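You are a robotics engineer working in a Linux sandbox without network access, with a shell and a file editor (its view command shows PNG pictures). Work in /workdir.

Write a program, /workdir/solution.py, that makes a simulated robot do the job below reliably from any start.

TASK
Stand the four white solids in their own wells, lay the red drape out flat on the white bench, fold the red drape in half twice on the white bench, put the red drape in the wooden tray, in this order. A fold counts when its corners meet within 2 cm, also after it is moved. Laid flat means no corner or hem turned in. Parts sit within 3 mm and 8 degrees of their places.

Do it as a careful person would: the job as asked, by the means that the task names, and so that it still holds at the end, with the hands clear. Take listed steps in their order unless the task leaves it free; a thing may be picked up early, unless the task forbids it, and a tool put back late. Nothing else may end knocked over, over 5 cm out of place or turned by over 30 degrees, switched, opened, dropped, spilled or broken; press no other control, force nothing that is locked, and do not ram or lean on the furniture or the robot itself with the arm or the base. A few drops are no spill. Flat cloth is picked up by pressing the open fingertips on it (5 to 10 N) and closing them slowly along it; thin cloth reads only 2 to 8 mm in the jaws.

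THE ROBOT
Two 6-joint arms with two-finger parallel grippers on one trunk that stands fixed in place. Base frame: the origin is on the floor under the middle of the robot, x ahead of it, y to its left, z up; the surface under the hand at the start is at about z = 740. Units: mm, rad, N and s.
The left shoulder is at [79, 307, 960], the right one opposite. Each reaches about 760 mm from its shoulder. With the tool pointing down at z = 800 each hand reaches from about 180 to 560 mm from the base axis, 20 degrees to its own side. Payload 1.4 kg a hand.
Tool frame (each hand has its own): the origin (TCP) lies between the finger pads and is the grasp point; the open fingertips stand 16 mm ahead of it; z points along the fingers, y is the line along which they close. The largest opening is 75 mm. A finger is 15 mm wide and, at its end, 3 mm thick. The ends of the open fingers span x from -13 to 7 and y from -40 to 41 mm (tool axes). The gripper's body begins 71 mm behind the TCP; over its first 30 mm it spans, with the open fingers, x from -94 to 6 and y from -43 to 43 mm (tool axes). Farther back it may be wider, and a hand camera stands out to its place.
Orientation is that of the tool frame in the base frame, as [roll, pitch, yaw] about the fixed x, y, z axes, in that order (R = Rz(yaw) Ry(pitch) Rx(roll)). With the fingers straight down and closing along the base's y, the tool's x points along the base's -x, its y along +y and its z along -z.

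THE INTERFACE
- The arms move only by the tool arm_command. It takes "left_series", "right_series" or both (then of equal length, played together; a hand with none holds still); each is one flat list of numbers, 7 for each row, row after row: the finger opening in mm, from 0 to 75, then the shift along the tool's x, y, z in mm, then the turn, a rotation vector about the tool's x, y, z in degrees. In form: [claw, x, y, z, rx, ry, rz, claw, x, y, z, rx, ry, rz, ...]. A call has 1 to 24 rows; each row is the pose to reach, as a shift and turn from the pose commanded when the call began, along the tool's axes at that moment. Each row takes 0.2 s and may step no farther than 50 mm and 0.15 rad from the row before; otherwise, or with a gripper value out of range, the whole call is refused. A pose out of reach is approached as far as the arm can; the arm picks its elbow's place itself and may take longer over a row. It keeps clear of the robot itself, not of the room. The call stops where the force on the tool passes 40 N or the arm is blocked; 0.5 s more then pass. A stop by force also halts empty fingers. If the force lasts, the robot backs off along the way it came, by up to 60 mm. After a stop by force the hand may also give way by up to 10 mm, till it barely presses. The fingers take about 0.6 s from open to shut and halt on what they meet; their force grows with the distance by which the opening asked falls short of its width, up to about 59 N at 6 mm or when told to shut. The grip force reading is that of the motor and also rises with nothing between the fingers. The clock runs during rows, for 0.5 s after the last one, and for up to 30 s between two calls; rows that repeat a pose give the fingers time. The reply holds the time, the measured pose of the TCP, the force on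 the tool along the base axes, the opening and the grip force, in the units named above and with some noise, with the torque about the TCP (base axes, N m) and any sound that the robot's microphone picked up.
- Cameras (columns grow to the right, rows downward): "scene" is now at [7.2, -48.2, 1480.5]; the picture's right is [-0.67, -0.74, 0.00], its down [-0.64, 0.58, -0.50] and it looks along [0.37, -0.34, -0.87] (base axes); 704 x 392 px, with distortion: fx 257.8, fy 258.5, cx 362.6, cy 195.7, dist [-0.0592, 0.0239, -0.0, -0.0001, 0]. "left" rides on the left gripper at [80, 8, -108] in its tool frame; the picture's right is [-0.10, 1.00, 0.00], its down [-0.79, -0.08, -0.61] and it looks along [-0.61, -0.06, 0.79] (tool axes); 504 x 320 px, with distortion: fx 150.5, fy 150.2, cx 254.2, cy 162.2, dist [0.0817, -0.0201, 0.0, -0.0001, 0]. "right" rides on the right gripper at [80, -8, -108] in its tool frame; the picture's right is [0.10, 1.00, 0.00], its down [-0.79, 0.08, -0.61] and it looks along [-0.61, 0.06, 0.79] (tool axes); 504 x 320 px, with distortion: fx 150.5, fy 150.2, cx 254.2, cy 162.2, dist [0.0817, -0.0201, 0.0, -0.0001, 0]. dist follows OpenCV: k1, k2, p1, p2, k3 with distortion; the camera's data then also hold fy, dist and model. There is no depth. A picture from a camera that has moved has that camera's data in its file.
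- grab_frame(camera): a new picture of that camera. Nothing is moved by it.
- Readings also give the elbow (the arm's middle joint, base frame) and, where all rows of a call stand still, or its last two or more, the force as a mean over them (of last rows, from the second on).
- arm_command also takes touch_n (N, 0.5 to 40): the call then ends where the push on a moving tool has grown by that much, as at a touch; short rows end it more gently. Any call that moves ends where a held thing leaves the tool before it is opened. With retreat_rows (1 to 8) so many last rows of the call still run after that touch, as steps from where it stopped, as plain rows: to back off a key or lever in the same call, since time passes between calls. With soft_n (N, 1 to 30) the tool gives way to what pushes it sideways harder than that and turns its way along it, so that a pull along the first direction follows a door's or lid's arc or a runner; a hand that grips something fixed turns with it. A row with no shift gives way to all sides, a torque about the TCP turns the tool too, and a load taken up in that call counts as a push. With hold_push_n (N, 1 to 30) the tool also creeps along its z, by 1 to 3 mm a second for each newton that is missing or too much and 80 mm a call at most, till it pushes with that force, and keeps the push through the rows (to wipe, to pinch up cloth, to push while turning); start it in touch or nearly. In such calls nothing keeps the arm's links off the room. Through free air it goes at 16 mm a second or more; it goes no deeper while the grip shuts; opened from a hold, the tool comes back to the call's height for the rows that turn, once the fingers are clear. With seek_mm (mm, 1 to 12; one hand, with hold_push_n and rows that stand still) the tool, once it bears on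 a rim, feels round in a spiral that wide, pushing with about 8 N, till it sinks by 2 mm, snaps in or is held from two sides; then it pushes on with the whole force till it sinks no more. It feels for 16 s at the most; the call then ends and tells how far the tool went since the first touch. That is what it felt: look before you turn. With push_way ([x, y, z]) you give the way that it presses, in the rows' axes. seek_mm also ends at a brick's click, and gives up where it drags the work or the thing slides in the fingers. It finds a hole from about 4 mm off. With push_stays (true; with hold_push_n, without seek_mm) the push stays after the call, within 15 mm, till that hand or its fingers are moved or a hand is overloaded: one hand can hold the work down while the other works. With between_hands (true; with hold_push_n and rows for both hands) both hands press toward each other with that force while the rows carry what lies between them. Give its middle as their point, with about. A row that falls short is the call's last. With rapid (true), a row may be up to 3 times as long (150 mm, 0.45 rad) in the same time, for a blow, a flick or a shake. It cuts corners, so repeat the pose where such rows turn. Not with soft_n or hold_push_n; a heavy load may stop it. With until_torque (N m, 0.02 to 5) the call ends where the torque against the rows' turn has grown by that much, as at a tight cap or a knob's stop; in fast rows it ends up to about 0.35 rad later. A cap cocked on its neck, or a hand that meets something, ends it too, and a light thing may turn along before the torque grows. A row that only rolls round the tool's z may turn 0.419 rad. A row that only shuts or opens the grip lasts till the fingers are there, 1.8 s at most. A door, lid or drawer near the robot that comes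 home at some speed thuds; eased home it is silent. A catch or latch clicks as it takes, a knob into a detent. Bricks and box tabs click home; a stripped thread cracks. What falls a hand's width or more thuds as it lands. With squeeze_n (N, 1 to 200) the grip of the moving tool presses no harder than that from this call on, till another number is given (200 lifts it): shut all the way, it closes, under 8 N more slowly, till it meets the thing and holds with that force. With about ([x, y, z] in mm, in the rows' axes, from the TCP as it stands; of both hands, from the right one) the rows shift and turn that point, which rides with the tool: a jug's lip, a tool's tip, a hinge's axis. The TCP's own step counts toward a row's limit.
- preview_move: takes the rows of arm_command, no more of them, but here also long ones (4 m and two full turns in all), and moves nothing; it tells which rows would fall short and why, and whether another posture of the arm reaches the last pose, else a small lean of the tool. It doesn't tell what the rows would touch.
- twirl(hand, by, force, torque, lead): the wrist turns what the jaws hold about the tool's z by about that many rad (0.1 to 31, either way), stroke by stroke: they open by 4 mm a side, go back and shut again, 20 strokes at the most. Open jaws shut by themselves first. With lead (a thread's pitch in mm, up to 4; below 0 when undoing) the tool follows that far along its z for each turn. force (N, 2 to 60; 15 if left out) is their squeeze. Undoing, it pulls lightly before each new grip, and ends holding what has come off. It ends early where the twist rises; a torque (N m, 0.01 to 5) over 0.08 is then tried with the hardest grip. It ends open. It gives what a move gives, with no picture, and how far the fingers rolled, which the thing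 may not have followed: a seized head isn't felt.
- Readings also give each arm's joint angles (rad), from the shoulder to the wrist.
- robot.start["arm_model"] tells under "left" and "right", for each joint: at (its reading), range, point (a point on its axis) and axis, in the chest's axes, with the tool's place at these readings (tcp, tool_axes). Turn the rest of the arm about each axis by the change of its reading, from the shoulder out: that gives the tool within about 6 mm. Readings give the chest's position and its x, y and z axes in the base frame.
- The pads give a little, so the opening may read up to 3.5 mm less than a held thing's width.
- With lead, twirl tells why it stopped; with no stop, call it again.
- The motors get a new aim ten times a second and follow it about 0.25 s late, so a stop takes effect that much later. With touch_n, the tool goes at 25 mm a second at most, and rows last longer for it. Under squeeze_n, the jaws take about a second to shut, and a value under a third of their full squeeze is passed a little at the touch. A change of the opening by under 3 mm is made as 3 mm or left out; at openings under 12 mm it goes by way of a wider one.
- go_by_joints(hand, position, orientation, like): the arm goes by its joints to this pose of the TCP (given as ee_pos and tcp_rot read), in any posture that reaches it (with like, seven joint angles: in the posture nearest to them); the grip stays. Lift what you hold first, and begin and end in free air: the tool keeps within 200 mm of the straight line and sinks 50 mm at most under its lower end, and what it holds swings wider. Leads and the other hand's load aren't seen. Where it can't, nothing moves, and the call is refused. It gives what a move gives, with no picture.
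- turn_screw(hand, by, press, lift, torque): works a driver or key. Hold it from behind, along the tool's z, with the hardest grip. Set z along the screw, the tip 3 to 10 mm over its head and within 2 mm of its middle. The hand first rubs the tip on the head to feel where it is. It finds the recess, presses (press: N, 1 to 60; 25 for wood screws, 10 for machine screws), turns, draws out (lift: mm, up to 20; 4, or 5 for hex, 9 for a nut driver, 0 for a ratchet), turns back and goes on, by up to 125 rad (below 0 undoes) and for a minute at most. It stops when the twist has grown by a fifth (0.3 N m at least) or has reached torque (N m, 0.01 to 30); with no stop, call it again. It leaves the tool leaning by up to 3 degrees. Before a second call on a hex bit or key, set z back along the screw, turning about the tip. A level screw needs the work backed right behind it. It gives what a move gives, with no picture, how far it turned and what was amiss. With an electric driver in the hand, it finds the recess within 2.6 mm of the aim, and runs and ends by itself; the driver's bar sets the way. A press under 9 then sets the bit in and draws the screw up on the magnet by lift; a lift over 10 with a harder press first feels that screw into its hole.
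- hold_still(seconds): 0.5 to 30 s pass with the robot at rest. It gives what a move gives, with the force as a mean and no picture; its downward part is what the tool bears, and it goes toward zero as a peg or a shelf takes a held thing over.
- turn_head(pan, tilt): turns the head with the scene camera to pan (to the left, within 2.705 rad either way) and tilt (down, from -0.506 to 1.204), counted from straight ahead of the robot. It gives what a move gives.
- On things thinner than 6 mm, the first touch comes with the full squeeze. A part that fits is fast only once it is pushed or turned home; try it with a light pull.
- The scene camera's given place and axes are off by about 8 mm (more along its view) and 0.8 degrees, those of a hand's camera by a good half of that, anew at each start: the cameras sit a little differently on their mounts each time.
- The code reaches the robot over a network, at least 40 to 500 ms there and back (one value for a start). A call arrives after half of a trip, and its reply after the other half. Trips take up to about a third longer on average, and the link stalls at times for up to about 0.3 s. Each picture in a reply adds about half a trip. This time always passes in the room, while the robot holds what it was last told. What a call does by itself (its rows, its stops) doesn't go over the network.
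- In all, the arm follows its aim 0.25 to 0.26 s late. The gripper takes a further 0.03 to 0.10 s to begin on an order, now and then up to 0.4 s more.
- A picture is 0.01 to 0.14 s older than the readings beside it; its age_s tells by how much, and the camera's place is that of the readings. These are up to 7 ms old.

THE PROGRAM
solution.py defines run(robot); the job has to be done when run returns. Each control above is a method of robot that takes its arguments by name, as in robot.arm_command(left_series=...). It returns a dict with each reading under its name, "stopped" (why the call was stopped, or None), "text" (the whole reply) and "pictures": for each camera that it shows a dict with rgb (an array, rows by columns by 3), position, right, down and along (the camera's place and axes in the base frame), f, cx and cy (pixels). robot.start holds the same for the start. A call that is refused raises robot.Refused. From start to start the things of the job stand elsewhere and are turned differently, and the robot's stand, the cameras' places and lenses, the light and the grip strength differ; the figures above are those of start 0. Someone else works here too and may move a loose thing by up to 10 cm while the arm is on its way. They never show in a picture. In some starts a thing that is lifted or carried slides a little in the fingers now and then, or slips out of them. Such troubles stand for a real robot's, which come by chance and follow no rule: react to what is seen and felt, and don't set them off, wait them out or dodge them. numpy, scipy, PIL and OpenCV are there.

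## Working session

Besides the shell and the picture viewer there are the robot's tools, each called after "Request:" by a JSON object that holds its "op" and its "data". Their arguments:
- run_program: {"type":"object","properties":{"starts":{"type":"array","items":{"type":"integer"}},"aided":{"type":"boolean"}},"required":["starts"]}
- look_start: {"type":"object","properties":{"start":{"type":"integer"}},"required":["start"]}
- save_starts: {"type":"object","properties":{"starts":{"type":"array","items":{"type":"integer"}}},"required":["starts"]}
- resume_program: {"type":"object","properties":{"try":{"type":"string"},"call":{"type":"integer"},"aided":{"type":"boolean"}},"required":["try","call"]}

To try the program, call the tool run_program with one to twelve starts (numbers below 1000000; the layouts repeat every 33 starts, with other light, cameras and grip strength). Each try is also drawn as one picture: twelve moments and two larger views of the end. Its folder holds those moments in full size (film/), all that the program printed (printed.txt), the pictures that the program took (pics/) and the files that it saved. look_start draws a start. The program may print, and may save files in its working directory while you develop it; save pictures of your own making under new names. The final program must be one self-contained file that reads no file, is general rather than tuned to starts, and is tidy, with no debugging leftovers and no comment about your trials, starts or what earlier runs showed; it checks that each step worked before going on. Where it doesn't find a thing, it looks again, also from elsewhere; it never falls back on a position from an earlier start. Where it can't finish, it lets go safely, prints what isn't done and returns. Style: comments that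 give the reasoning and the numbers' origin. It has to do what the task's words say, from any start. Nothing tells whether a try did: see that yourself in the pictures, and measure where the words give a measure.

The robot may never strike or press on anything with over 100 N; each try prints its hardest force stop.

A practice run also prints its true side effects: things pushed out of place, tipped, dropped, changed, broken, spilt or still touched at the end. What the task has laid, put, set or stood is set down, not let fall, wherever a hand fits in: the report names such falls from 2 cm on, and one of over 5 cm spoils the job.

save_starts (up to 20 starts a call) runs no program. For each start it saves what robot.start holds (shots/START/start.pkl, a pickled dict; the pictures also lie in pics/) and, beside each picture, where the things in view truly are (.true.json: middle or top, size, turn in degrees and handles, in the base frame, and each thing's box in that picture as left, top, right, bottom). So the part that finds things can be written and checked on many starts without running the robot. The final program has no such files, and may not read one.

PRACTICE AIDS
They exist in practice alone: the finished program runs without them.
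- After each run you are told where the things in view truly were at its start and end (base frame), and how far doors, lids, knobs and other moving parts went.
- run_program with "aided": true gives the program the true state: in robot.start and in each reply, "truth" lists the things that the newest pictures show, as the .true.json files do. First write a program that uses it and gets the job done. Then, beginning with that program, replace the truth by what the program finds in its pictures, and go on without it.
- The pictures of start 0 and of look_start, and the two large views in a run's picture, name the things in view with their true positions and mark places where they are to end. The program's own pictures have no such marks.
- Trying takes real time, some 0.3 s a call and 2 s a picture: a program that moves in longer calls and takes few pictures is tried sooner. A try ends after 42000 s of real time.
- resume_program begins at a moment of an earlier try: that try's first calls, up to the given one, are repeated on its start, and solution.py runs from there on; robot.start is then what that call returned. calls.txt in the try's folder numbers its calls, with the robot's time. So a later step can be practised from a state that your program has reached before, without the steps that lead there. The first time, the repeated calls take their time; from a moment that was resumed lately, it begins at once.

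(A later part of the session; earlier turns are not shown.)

View /workdir/v/a0.png

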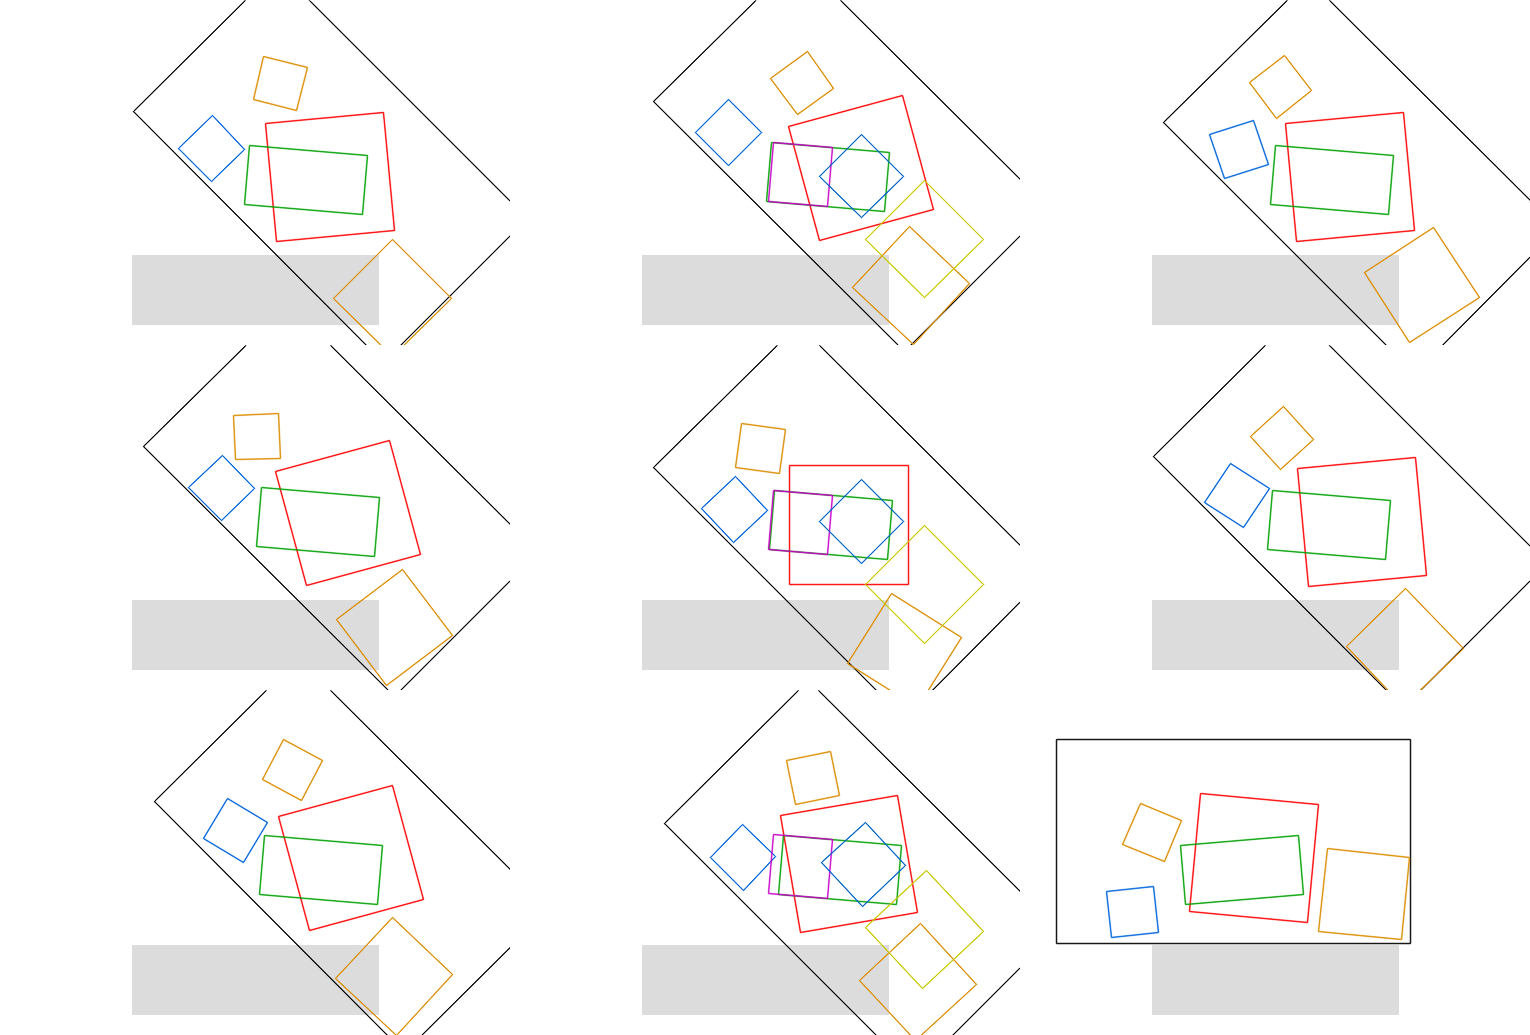

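```bash
cd /workdir && wc -l src/*.py
```

```text
    79 src/00_head.py
   124 src/10_kin.py
   311 src/20_motion.py
   150 src/30_view.py
   189 src/35_body.py
   117 src/40_calib.py
   164 src/45_find_solids.py
   288 src/50_cell.py
   314 src/60_solids.py
    86 src/65_room.py
   153 src/70_see_drape.py
   424 src/75_hands.py
   184 src/80_spread.py
   120 src/85_fold.py
   105 src/88_stow.py
    79 src/90_job.py
    78 src/x_dev.py
     8 src/x_drape.py
     7 src/x_full.py
    14 src/x_job.py
    32 src/x_run.py
  3026 total
```

```bash
cd /workdir && cat src/85_fold.py
```

```text
# --------------------------------------------------------- folding the drape

HALF = DRAPE / 2
FOLD_HANG = HALF - 22  # how much of each half hangs from a pleat in the middle
END_BITE = 32.0        # from the end of the once folded drape to the inner finger
FLAP = 22.0            # how much of that comes to stand between the fingers
INSETS = 20.0, 35.0    # from the free hems to the leading hand, and from the first fold to the other one
TILTS = 58.0, 20.0
STRIP = Prism("drape", 4, HALF, 0.1, length=DRAPE)


def crowding(cell, sheet, tray):
    """A cost for the room that a sheet lacks."""
    corners = sheet.place(sheet.corners)
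    lacks = [ROOM - room_round(sheet, [cell.holder]), ROOM / 2 - room_round(sheet, [cell.board]),
             FINGER_ROOM + 10 - room_round(sheet, [tray]), ROOM - cell.edge_gap(corners).min()]
    return np.square(np.maximum(lacks, 0) / 8).sum()


def tilted(toward, degrees):
    """The turn that takes the top of an upright hand that way."""
    return turn_matrix(np.radians(degrees) * np.cross(UP, toward))


class Folding:
    """The third step: two folds."""

    def __init__(self, hands, site):
        self.cell, self.hands, self.site = hands.cell, hands, site

    def quad(self):
        return Quad(Outline(self.cell.glance()), self.site.yaw)

    def strip_place(self):
        """Where the once folded drape is to lie: with one end before the robot, where both hands get at it."""
        strips = [STRIP.at([x, self.site.p[1] + y, BENCH_Z], rz(np.radians(yaw))) for x, y, yaw in itertools.product(
            range(400, 451, 10), range(-150, 151, 10), range(-15, 16, 5))]
        return min(strips, key=lambda strip: crowding(self.cell, strip, self.cell.tray) + np.square([
            (strip.p[0] - 405) / 30, (abs(strip.p[1]) - 160) / 70, (strip.yaw - 0.09 * np.sign(strip.p[1])) / 0.15]).sum())

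    def first(self):
        """Pleat the middle line and lift it. The halves fall together, and are drawn onto the bench as one."""
        cell, hands, quad, goal = self.cell, self.hands, self.quad(), self.strip_place()
        grips = hands.pair(*zip(middle_pleats(*quad.middles[::2])))
        if not grips:
            raise Failed("the middle of the drape is out of reach")
        f = goal.at(at_height(quad.p, BENCH_Z), rz(heading(grips[0].pinch.way))); inframe(cell, f)  # dev
        hands.take(grips, quad.outline)
        show(cell.look(), [], "got"); inframe(cell, f)  # dev
        span = norm(fingertips(cell.left.goal) - fingertips(cell.right.goal))
        hands.raise_both(120, rest=0)
        hands.carry(hands.abreast(goal, span, (150, FOLD_HANG + 28)), rz(goal.yaw - heading(grips[0].pinch.way)), step=20)
        span = hands.stretch(span + 30)
        cell.stay(cell.arms, 3)
        inframe(cell, goal)  # dev
        # The descent begins shallow, so that a corner that hangs ahead is brushed back, not run over.
        hands.carry(hands.abreast(goal, span, (138, FOLD_HANG + 8), (55, FOLD_HANG - 22), (-55, 42), (-82, 20)),
                    tilted(-goal.R[:, 0], 45), step=16)
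        hands.release(-goal.R[:, 0], 24, np.outer((-20, -45), goal.R[:, 0]) + 12 * UP)
        quad = self.quad()
        show(quad.outline.view, [], "once"); drape("once"); inframe(cell, goal); gaps(1, goal.R); keep(cell, site=(self.site.p, self.site.R))  # dev

    def in_turn(self, arms, pinches):
        """Two hands can't stand upright so near each other: the grip to take first, the turn that makes room, the other."""
        plans, inward = [], pinches[0].way
        choices = [self.hands.grips(arm, [pinch]) for arm, pinch in zip(arms, pinches)]
        for order, lean in itertools.product((1, -1), (0, -0.35, 0.35)):
            for early in choices[::order][0][:1]:
                turn = turn_matrix(lean * inward) @ tilted(order * inward, 55)
                _, joints, lack = give_way({early.arm: (early.pinch.inner + 25 * UP, turn @ early.R)}, np.zeros(3),
                                           [self.cell.tray])
                for late in choices[::order][1]:
                    gap = min(arms_gap(**joints, **{late.arm.hand: late.arm.joints(*late.pose(z))}) for z in (0, 45, LIFT))
                    merit = min(gap, 20) / 20 + late.merit - abs(lean) / 2 - 5 * lack + 0.15 * order
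                    plans += [(merit, early, turn, late)] * bool(gap > 0)
        if not plans:
            raise Failed("the hands cannot both reach the end of the folded drape")
        return max(plans, key=first)[1:]

    def second(self):
        """Take the end that both hands reach, draw the rest after it, and turn it over onto the other end."""
        cell, hands, quad = self.cell, self.hands, self.quad()
        # Each end by its free corner and the one on the first fold; the hand on the side to which they go leads.
        side = 1 if quad.p[1] > 0 else -1
        (held, lower), arms = (quad.corners[[3, 2]], quad.corners[[0, 1]])[::side], cell.arms[::side]
        along, inward = unit(held[1] - held[0]), -quad.out[1 + side]
        pinches = [Pinch(p + END_BITE * inward, inward) for p in held + np.outer(INSETS, along) * [[1], [-1]]]
        early, turn, late = self.in_turn(arms, pinches)
        f = STRIP.at(at_height(held[0], BENCH_Z), np.array([inward, along, UP]).T); inframe(cell, f); print("   first", early.arm.hand, np.degrees([early.lean, late.lean]), np.degrees(turn_vector(turn)))  # dev
        hands.take([early], quad.outline)
        hands.carry({early.arm: [early.pinch.inner + 25 * UP]}, turn, step=16)
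        cell.travel(late.arm, *late.pose(LIFT), claw=Pinch.span, rest=0)
        inframe(cell, f)  # dev
        hands.pinch([late])
        inframe(cell, f); print("   landed", *[(hands.landed[a] - f.p) @ f.R for a in arms])  # dev
        # The farther out the other end lies, the more it has to come; lifting alone draws it by 55 mm.
        draw = max(0.0, side * lower[:, 1].mean() - 215)
        turns = {grip.arm: tilted(inward, TILTS[arms.index(grip.arm)]) @ grip.R @ hands.bearing[grip.arm].T
                 for grip in (early, late)}
        hands.carry({arm: [hands.landed[arm] + ahead * inward + z * UP for ahead, z in (
            (10 - draw / 5, 55), (55 - draw, 110), (150 - draw, 125))] for arm in arms}, turns, step=16)
        outline, width = Outline(cell.look()), norm(lower[1] - lower[0])
        end = outline.find_end(STRIP.at(at_height(lower.mean(0) - draw * inward, BENCH_Z), rz(heading(inward))), width)
        f = STRIP.at(end.place(np.array([0, -side * width / 2, 0])), end.R * [1, side, 1]); show(outline.view, [], "drawn", [f.p]); inframe(cell, f); print("   draw %.0f turned %.1f" % (draw, np.degrees(wrap(end.yaw - heading(inward)))))  # dev

        def ways(*stations):
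            return {arm: [end.place(np.array([-FLAP - short, side * ((hands.landed[arm] - held[0]) @ along - width / 2), z]))
                          for short, z in stations] for arm in arms}

        hands.carry(ways((190, 140), (110, 135), (42, 65), (14, 26)), rz(end.yaw - heading(inward)), step=16)
        cell.settle(arms)
        hands.carry(ways((0, 20)), step=5)
        inframe(cell, f); print("   tilts", *[np.degrees(np.arcsin(-a.pose[1][:, 2] @ f.R[:, :2])) for a in arms])  # dev
        # Barely opened and drawn off forward, the fingers comb the edge flat.
        hands.release(UP + 0.6 * inward, 24, np.outer((20, 50), end.R[:, 0]) + 12 * UP)
        quad = self.quad()
        show(quad.outline.view, [], "twice"); drape("twice"); inframe(cell, f); gaps(2, f.R); keep(cell, site=(self.site.p, self.site.R), yaw=end.yaw)  # dev
        if abs(quad.lengths - 200).max() > 30:
            raise Failed("the corners of the second fold do not meet")
        return -end.R[:, 0]
```

```bash
cd /workdir && cat src/75_hands.py
```

```text
# -------------------------------------------------------- handling the drape

FINGERTIP = np.array([0.0, 0.0, TIP])
TIP_HALF = 7.0  # half the length of a fingertip's end
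PRESS = 7.0  # N
DRAW = 30.0  # how far a hem that has been set down is drawn on
EMPTY = 0.6  # shut fingers read 0 mm, with one layer between them 1.4 mm or more


class Pinch:
    """Where the two fingertips come down: the inner one on the cloth, where it stays, and the
    outer one on the bench beside it, from where it shoves the edge against the other."""

    span = 58.0
    tipped = 0.033  # rad; the outer finger stands 2 mm lower, so that no edge gets under it
    drift = 0.5     # the share of the span by which the hand moves as it shuts

    def __init__(self, inner, way, merit=0.0):
        self.inner, self.way, self.merit = at_height(inner, BENCH_Z), way, merit
        self.p, self.outer = self.inner - self.span / 2 * way, self.inner - self.span * way
        self.yaw = heading(way) + np.pi / 2


class Pleat(Pinch):
    """A pinch with both fingertips on the cloth.

    The cloth keeps the crease of a pinch, so that an edge stays turned in after it.
    A pleat, though, can be drawn flat again by the fingers that made it.
    """

    span, tipped = 64.0, 0.0
    margin = 16.0  # from the hems to the outer fingertip, which may land 8 mm off
    depth = span + margin


class DrawnPleat(Pleat):
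    """The fingers open wider than they began, to draw the pleat taut."""

    span = 74.0


class ShortPleat(Pleat):
    """For a corner of which little lies bare."""

    span, depth = 52.0, 66.0


class MiddlePleat(Pleat):
    """A pleat that both fingers gather alike, so that its ridge forms midway."""

    span, drift = 48.0, 0.0


class Dab(Pinch):
    """Shut fingertips that only press on the cloth."""

    span, tipped = 0.0, 0.0


class Spread(Dab):
    """Open fingertips that only press on the cloth."""

    span = 74.0


def hem_pleats(left, right):
    """Pleats at both ends of a hem, as seen from outside the cloth."""
    along = unit(right - left)
    inward = np.cross(UP, along)
    return [Pleat(end + Pleat.margin * way + Pleat.depth * inward, inward) for end, way in ((left, along), (right, -along))]


def middle_pleats(left, right):
    """Pleats at both ends of a line along which the drape is to be lifted."""
    along = unit(right - left)
    away = np.cross(UP, along)
    return [MiddlePleat(end + Pleat.margin * way + MiddlePleat.span / 2 * away, away)
            for end, way in ((left, along), (right, -along))]


SKEWS = np.radians(np.arange(-45, 46, 15))
BITE = 30.0


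def tip_pinches(point, hems, across):
    """Ways to pinch a tip of the cloth; it hangs best from fingers that close across the lifted edge."""
    middle = unit(hems[0] + hems[1])
    # From here on the cloth is wide enough for a fingertip that is a few millimetres off.
    base = point + min(14 / norm(np.cross(middle, hems[0])), 30) * middle
    return [Pinch(base + BITE * way, way, 0.2 * way @ across) for way in (rz(skew) @ middle for skew in SKEWS)]


def corner_pleats(point, hems, across):
    """Ways to pleat a true corner, so far from its tip that the cloth's weight opens the crease again."""
    lifted, side = sorted(hems, key=lambda hem: hem @ across)
    outer = point + Pleat.margin * lifted + (ShortPleat.depth - ShortPleat.span) * side
    return [ShortPleat(outer + ShortPleat.span * way, way, way @ side - 0.6)
            for way in (unit(side + share * lifted) for share in (0.0, 0.25, 0.55, 1.0))]


class Grip:
    """A way for an arm to stand on a pinch."""

    def __init__(self, arm, pinch, yaw, lean):
        self.arm, self.pinch, self.yaw, self.lean = arm, pinch, yaw, lean
        self.R = turn_matrix(pinch.tipped * np.cross(pinch.way, UP)) @ tool_turn(yaw, lean)
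        self.facing = np.sign(self.R[:, 1] @ pinch.way)  # which of the fingers is the inner one
        self.merit = pinch.merit - 0.3 * lean ** 2
        self.q = arm.joints(*self.pose())

    def pose(self, height=0.0, shut=False):
        """The tool's pose with the lowest corners of its fingertips so high over the bench."""
        lowest = FINGERTIP - [TIP_HALF * np.clip(8 * self.R[2, 0], -1, 1), 0, 0]
        middle = self.pinch.p + shut * self.pinch.drift * self.pinch.span * self.pinch.way - self.R @ FINGERTIP
        return at_height(middle, BENCH_Z + height - self.R[2] @ lowest), self.R


def resampled(points, count):
    """So many points at even steps along a broken line, its first point left out."""
    return spread_over(points, count, np.cumsum(np.append(0, norm(np.diff(points, axis=0)) + 1e-6)))


def give_way(wishes, tilts, obstacles=()):
    """Tilt hands about their fingertips ({arm: (place, turn)}) no more than reach, obstacles and each other demand.

    The search begins at tilts, a rotation vector for each hand. Gives the new
    tilts, the joint angles by hand, and by how much the worst margin falls short.
    """
    def poses(x):
        turns = [turn_matrix(tilt) @ R for tilt, (_, R) in zip(x.reshape(-1, 3), wishes.values())]
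        return {arm: (tip - R @ FINGERTIP, R) for R, (arm, (tip, _)) in zip(turns, wishes.items())}

    def joints(x):
        return {arm.hand: arm.joints(*pose) for arm, pose in poses(x).items()}

    def lacks(x):
        margins = [arm.leeways(*pose) - 0.1 for arm, pose in poses(x).items()]
        for p, R in poses(x).values():
            balls = OPEN_HAND[BEHIND_FINGERS]
            margins += [[(thing.gap(p + balls[:, :3] @ R.T) - balls[:, 3] - 12).min() / 100] for thing in obstacles]
        if len(wishes) == 2:
            margins.append([(arms_gap(**joints(x)) - ARMS_APART) / 150])
        return np.maximum(-np.concatenate(margins), 0)

    def residuals(x):
        # A twist about the vertical wrinkles the cloth more than a tilt does.
        return np.concatenate([x * np.tile([1, 1, 1.5], len(wishes)), 0.7 * (x - tilts), 15 * lacks(x)])

    if tilts.any() or lacks(tilts).any():
        tilts = least_squares(lambda x: residuals(x - 1), tilts + 1, diff_step=2e-3, ftol=1e-2, xtol=1e-3,
                              x_scale=0.1, max_nfev=25).x.round(3) - 1
    return tilts, joints(tilts), lacks(tilts).max()


def openings(grips):
    return {grip.arm: grip.pinch.span for grip in grips}


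def fingertips(pose):
    return pose[0] + pose[1] @ FINGERTIP


class Hands:
    """Pinching, carrying and releasing cloth."""

    def __init__(self, cell):
        self.cell = cell
        self.held = {}     # the grip of each arm that holds cloth
        self.bearing = {}  # the turn that is wished for its hand
        self.tilt = {}     # and how that has given way
        self.landed = {}   # where its inner finger truly came down

    def obstacles(self, tray):
        """What the hands must keep clear of; of the tray, only its walls."""
        walls = [TRAY_WALL.at(tray.place(136 * level(side)), tray.R @ rz(side)) for side in np.arange(4) * np.pi / 2]
        return walls + [thing for thing in self.cell.obstacles(but=SHEET) if thing is not self.cell.tray]

    def grips(self, arm, pinches, tray=None):
        """The grips of an arm on any of the pinches that are within its reach, the best first."""
        grips, obstacles, balls = [], self.obstacles(tray or self.cell.tray), hand_balls(pinches[0].span)
        balls = balls[balls[:, 2] < 0]  # the fingertips are meant to touch the bench
        pinches = [pinch for pinch in pinches if min(
            thing.gap(np.linspace(pinch.outer, pinch.inner, 4) + 6 * UP).min() for thing in obstacles) > 15]
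        for pinch, flip in itertools.product(pinches, (0, np.pi)):
            azimuth = heading(pinch.p - arm.shoulder)
            for lean in LEANS:
                grip = Grip(arm, pinch, azimuth + wrap(pinch.yaw + flip - azimuth), lean)
                ease = self.cell.ease(arm, *grip.pose(), balls, obstacles)
                grip.merit += min(ease, 0.45) - 0.03 * abs(grip.yaw - azimuth)
                grips += [grip] * bool(ease > 0.05)
        return sorted(grips, key=lambda grip: -grip.merit)

    def pair(self, for_left, for_right, suits=bool):
        """The best grips of both hands, on their choices of pinches, that keep the arms apart, or None."""
        lefts = list(filter(suits, self.grips(self.cell.left, for_left)))
        pairs = itertools.product(lefts, lefts and filter(suits, self.grips(self.cell.right, for_right)))
        for pair in sorted(pairs, key=lambda pair: -pair[0].merit - pair[1].merit)[:8000]:
            if (arms_gap(pair[0].q, pair[1].q) > ARMS_APART
                    and arms_gap(*(grip.arm.joints(*grip.pose(LIFT)) for grip in pair)) > ARMS_APART):
                return pair
        return None

    def hem_pair(self, ends, goals):
        """Grips on the ends of a hem with which it can be set down again at goals, or None."""
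        landings = {(arm, grip.facing) for arm, pleat in zip(self.cell.arms, hem_pleats(*goals))
                    for grip in self.grips(arm, [pleat])}
        return self.pair(*zip(hem_pleats(*ends)), lambda grip: (grip.arm, grip.facing) in landings)

    def hover(self, grips):
        self.cell.travel_all({grip.arm: grip.pose(LIFT) for grip in grips}, claw=openings(grips), rest=0)
        self.cell.play({grip.arm: grip.arm.line(*grip.pose(40), 20) for grip in grips})

    def approach(self, grips, outline):
        """Bring the hands over their pinches, and see that the drape still lies as in outline."""
        cell = self.cell
        self.hover(grips)
        shares = [outline.agreement(cell.look(grip.arm), grip.pinch.p) for grip in grips]
        for grip, share in zip(grips, shares): print("   agreement %.2f" % share, grip.arm.hand, grip.pinch.inner[:2], np.degrees([grip.yaw, grip.lean]).round(), "%.2f" % grip.merit, type(grip.pinch).__name__)  # dev
        if min(shares) < 0.75:
            # Glare can hide the cloth's colour from a hand's camera, so the head has the last word.
            view = cell.glance()
            if min(outline.agreement(view, grip.pinch.p) for grip in grips) < 0.88:
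                raise Moved("the drape no longer lies where it was seen")
            self.hover(grips)

    def press(self, grips, force):
        """Set the fingertips down and press them on."""
        cell, arms = self.cell, [grip.arm for grip in grips]
        cell.play({grip.arm: grip.arm.line(*grip.pose(30), 20, rows=3) for grip in grips}, claw=openings(grips))
        cell.settle(arms, tries=2)
        cell.play({grip.arm: grip.arm.line(*grip.pose(8), 6) for grip in grips}, rest=0)
        if any(arm.pose[0][2] > arm.goal[0][2] + 13 for arm in arms):
            raise Moved("a finger has landed on something")
        if grips[0].pinch.drift == 0: print("   hover", *[arm.pose[0] - arm.goal[0] for arm in arms])  # dev
        cell.play({grip.arm: grip.arm.line(*grip.pose(), rows=4) for grip in grips}, push=-force * UP)
        for grip in grips:
            self.bearing[grip.arm], self.tilt[grip.arm] = grip.R, np.zeros(3)

    def pinch(self, grips, rows=10):
        """Press the open fingertips down, close them slowly and lift them a little."""
        cell, arms = self.cell, [grip.arm for grip in grips]
        self.press(grips, PRESS)
        for arm in arms: print("   pressed", arm.hand, arm.pose[0] - arm.goal[0], arm.force)  # dev
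        for grip in grips:
            self.held[grip.arm] = grip
            self.landed[grip.arm] = at_height(fingertips(grip.arm.pose) + grip.pinch.inner - grip.pinch.p, BENCH_Z)
        cell.play({grip.arm: grip.arm.line(*grip.pose(shut=True), rows=rows) for grip in grips},
                  push=-PRESS * UP, claw=0.0)
        for arm in arms: print("   shut", arm.hand, arm.pose[0] - arm.goal[0], arm.force)  # dev
        cell.play({grip.arm: grip.arm.line(*grip.pose(15, shut=True), 7) for grip in grips})
        print("   widths", [arm.width for arm in arms], "call", SPY[0].calls)  # dev

    def take(self, grips, outline):
        self.approach(grips, outline)
        self.pinch(grips)
        if any(grip.arm.width < EMPTY for grip in grips):
            raise Moved("the fingers got no cloth")

    def carry(self, ways, turn=np.eye(3), step=25.0, **options):
        """Take the fingertips along broken lines ({arm: points}) while the hands turn by a matrix, or by one each.

        Cloth doesn't mind a twist, so the hands give way as far as the arms need it.
        """
        lines = [[fingertips(arm.goal), *points] for arm, points in ways.items()]
        vectors = {arm: turn_vector(turn[arm] if isinstance(turn, dict) else turn) for arm in ways}
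        count = int(max(*150 * norm(list(vectors.values())),
                        *(norm(np.diff(line, axis=0)).sum() for line in lines)) / step) + 1
        tilts, rows = np.concatenate([self.tilt[arm] for arm in ways]), []
        worst = 0  # dev
        for t, *places in zip(np.arange(1, count + 1) / count, *(resampled(line, count) for line in lines)):
            near = [thing for thing in self.cell.obstacles(but=SHEET) if thing.gap(np.array(places)).min() < 180]
            tilts, joints, lack = give_way({arm: (p, turn_matrix(t * vectors[arm]) @ self.bearing[arm])
                                            for arm, p in zip(ways, places)}, tilts, near)
            worst = max(worst, lack)  # dev
            if lack > 0.2:
                print("   lack %.2f" % lack, places, np.degrees(tilts).round())  # dev
                raise Failed("the hands cannot carry the drape that way")
            rows.append(joints)
        if worst > 0.02 or abs(tilts).max() > 0.5: print("   lack %.2f" % worst, np.degrees(tilts).round())  # dev
        for arm, tilt in zip(ways, tilts.reshape(-1, 3)):
            self.tilt[arm], self.bearing[arm] = tilt, turn_matrix(vectors[arm]) @ self.bearing[arm]
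        self.cell.play({arm: [row[arm.hand] for row in rows] for arm in ways}, **options)
        if any(arm.claw == 0 and arm.width < EMPTY for arm in self.held):
            raise Failed("the drape has slipped from the fingers")

    def slide_plan(self, start, end, turn):
        """The best grips at both ends of a slide, during which the hand turns, or None."""
        plans = []
        for arm, way in itertools.product(self.cell.arms, np.arange(4) * np.pi / 4):
            ends = [self.grips(arm, [Spread(p + Spread.span / 2 * level(yaw), level(yaw))])
                    for p, yaw in ((start, way), (end, way + turn))]
            plans += [(a.merit + b.merit, a, b) for a, b in itertools.product(*ends) if abs(b.yaw - a.yaw - turn) < 1]
        return max(plans, key=first)[1:] if plans else None

    def slide(self, outline, start, end):
        """Press two spread fingertips on the folded drape and take it along the bench from one grip to another."""
        self.approach([start], outline)
        self.press([start], 4)
        count = int(max(norm(end.pinch.p - start.pinch.p) / 12, abs(end.yaw - start.yaw) / 0.08)) + 2
        knots = spread_over([(grip.yaw, grip.lean, *grip.pinch.p) for grip in (start, end)], count)
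        rows = [Grip(start.arm, Dab(p, level(yaw + np.pi / 2)), yaw, lean).q for yaw, lean, *p in knots]
        self.cell.play({start.arm: rows}, push=-3 * UP)
        print("   slid", start.arm.pose[0] - start.arm.goal[0], start.arm.force, np.degrees(turn_vector(start.arm.pose[1] @ start.arm.goal[1].T)))  # dev
        self.cell.move(start.arm, start.arm.goal[0] + LIFT * UP, step=12, rest=0)

    def raise_both(self, height, rest=2):
        self.carry({arm: [fingertips(arm.goal) + height * UP] for arm in self.cell.arms}, step=16, rest=rest)

    def stroke(self, outline, start, end):
        """Hold the drape down with one hand and stroke over it with the other; tells whether they reach."""
        cell, way = self.cell, unit(end - start)

        def combs(places):
            return [Dab(p, rz(skew) @ way, -0.1 * abs(skew)) for p in places for skew in SKEWS]

        def kind(grip):
            return grip.pinch.yaw, grip.facing, grip.lean

        holds = combs(start - np.outer((180, 220, 260), way))
        for arm, other in itertools.permutations(sorted(cell.arms, key=lambda arm: norm(end - arm.shoulder))):
            kinds, choices = set(map(kind, self.grips(arm, combs([end])))), {arm: combs([start]), other: holds}
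            grips = holds and kinds and self.pair(choices[cell.left], choices[cell.right],
                                                  lambda grip: grip.arm is other or kind(grip) in kinds)
            if grips:
                self.approach(grips, outline)
                self.press(grips, 1.5)
                cell.stay([other], 2, push=-9 * UP, rest=1)
                self.carry({arm: [fingertips(arm.goal) + end - start]}, step=10, push=-1.5 * UP)
                print("   stroked", *[(a.pose[0] - a.goal[0], a.force) for a in (arm, other)])  # dev
                self.carry({arm: [fingertips(arm.goal) + 25 * UP]}, rest=0)
                self.raise_both(LIFT, rest=0)
                return True
        return False

    def abreast(self, frame, span, *stations):
        """Ways for both hands, span apart, through stations (x, z) of a frame."""
        return {arm: [frame.place(np.array([x, side * span / 2, z])) for x, z in stations]
                for arm, side in zip(self.cell.arms, (1, -1))}

    def set_down(self, ends, station):
        """Lay the ends of a pleated hem at these places, coming through a station (so far short, so high).

        The hands land backward, which splays the hem out ahead of them. Then the
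        fingertips are pressed down and opened as they go on, which draws the pleats out.
        """
        cell, along = self.cell, unit(ends[0] - ends[1])

        def short(grip, by, height):
            p, R = grip.pose(height, shut=True)
            return p + by * grip.pinch.way, R

        pleats = []
        for arm, pleat in zip(cell.arms, hem_pleats(*ends)):
            taken = self.held[arm].pinch
            off = rz(pleat.yaw - taken.yaw) @ (self.landed[arm] - taken.inner)
            pleats.append([DrawnPleat(pleat.inner + off, pleat.way)])
        grips = self.pair(*pleats, lambda grip: grip.facing == self.held[grip.arm].facing)
        if not grips:
            raise Failed("the hem cannot be set down there")
        self.carry({grip.arm: [grip.pinch.inner + by * grip.pinch.way + z * UP for by, z in (station, (DRAW - 12, 48))]
                    for grip in grips}, step=20, rest=0)
        cell.play({grip.arm: grip.arm.line(*short(grip, DRAW - 14, 38), 12, rows=2) for grip in grips}, rest=0)
        cell.play({grip.arm: grip.arm.line(*short(grip, DRAW, 8), 8) for grip in grips})
        cell.play({grip.arm: grip.arm.line(*short(grip, DRAW, 0), rows=3) for grip in grips}, push=-5 * UP)
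        print("   set", *[g.arm.pose[0] - g.arm.goal[0] for g in grips], np.degrees([g.lean for g in grips]))  # dev
        cell.play({grip.arm: grip.arm.line(grip.pose()[0] + side * 3 * along, rows=12)
                   for grip, side in zip(grips, (1, -1))}, push=-4 * UP, claw=DrawnPleat.span)
        print("   opened", *[g.arm.pose[0] - g.arm.goal[0] for g in grips])  # dev
        cell.play({grip.arm: grip.arm.line(grip.arm.goal[0] + LIFT * UP, step=15) for grip in grips}, rest=0)
        self.held = {}

    def release(self, toward, opening=50.0, comb=()):
        """Open toward one side only, so that the finger that bears on the cloth doesn't drag it, and rise.

        The pinched hem stands up between the fingers and would topple back. To comb it flat,
        the fingertips first pass points that are given from where they are, with heights over the bench.
        """
        opened, ways, middle = {}, {}, np.mean([arm.goal[0] for arm in self.held], 0)
        for arm in self.held:
            p, R = arm.goal
            out = opening / 2 * R[:, 1] * np.sign(R[:, 1] @ (toward + 0.5 * unit(p - middle)))
            opened[arm] = [fingertips(arm.goal) + out + 2 * max(0.0, -out[2]) * UP]
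            foot = at_height(opened[arm][0], BENCH_Z + abs(out[2]) + TIP_HALF * abs(R[2, 0]))
            ways[arm] = opened[arm] + [foot + point for point in comb]
        self.carry(opened, step=6, claw=opening)
        self.carry({arm: way + [way[-1] + LIFT * UP] for arm, way in ways.items()}, step=10 if len(comb) else 20)
        self.held = {}

    def give_up(self, site):
        """After a mishap: lower what is still held onto the site, and get the hands clear."""
        cell = self.cell
        self.held = {arm: grip for arm, grip in self.held.items() if arm.claw == 0 and arm.width > EMPTY}
        idle = [arm for arm in cell.arms if arm not in self.held]
        try:
            if idle:
                cell.let_go(idle, Pinch.span)
                cell.park(idle)
            if self.held:
                tips = {arm: fingertips(arm.goal) for arm in self.held}
                middle = np.mean(list(tips.values()), 0)
                # Cloth that hangs is drawn out over the site; cloth that lies is left there.
                way = [at_height(middle, BENCH_Z + 20)]
                if middle[2] > CLEAR_Z:
                    way = site.place(np.array([[-60, 0, middle[2] - BENCH_Z], [130, 0, 20]]))
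                self.carry({arm: tip - middle + np.array(way) for arm, tip in tips.items()}, step=20)
                self.release(site.R[:, 0])
        except Failed as trouble:
            print(f"Letting go where the hands are: {trouble}.")
            for arm in cell.arms:
                arm.claw = Pinch.span
            cell.back_off(cell.arms)
            self.held = {}

    def stretch(self, most):
        """Draw the hands apart till the cloth between them is taut; gives their distance."""
        left, right = arms = self.cell.arms
        while True:
            ends = [fingertips(arm.goal) for arm in arms]
            asked, span = norm(ends[0] - ends[1]), norm(fingertips(left.pose) - fingertips(right.pose))
            if asked - span > 14 or asked > most:
                print("   stretch %.0f %.0f" % (asked, span))  # dev
                return span
            out = 12 * unit(ends[0] - ends[1])
            self.carry({left: [ends[0] + out], right: [ends[1] - out]})
```

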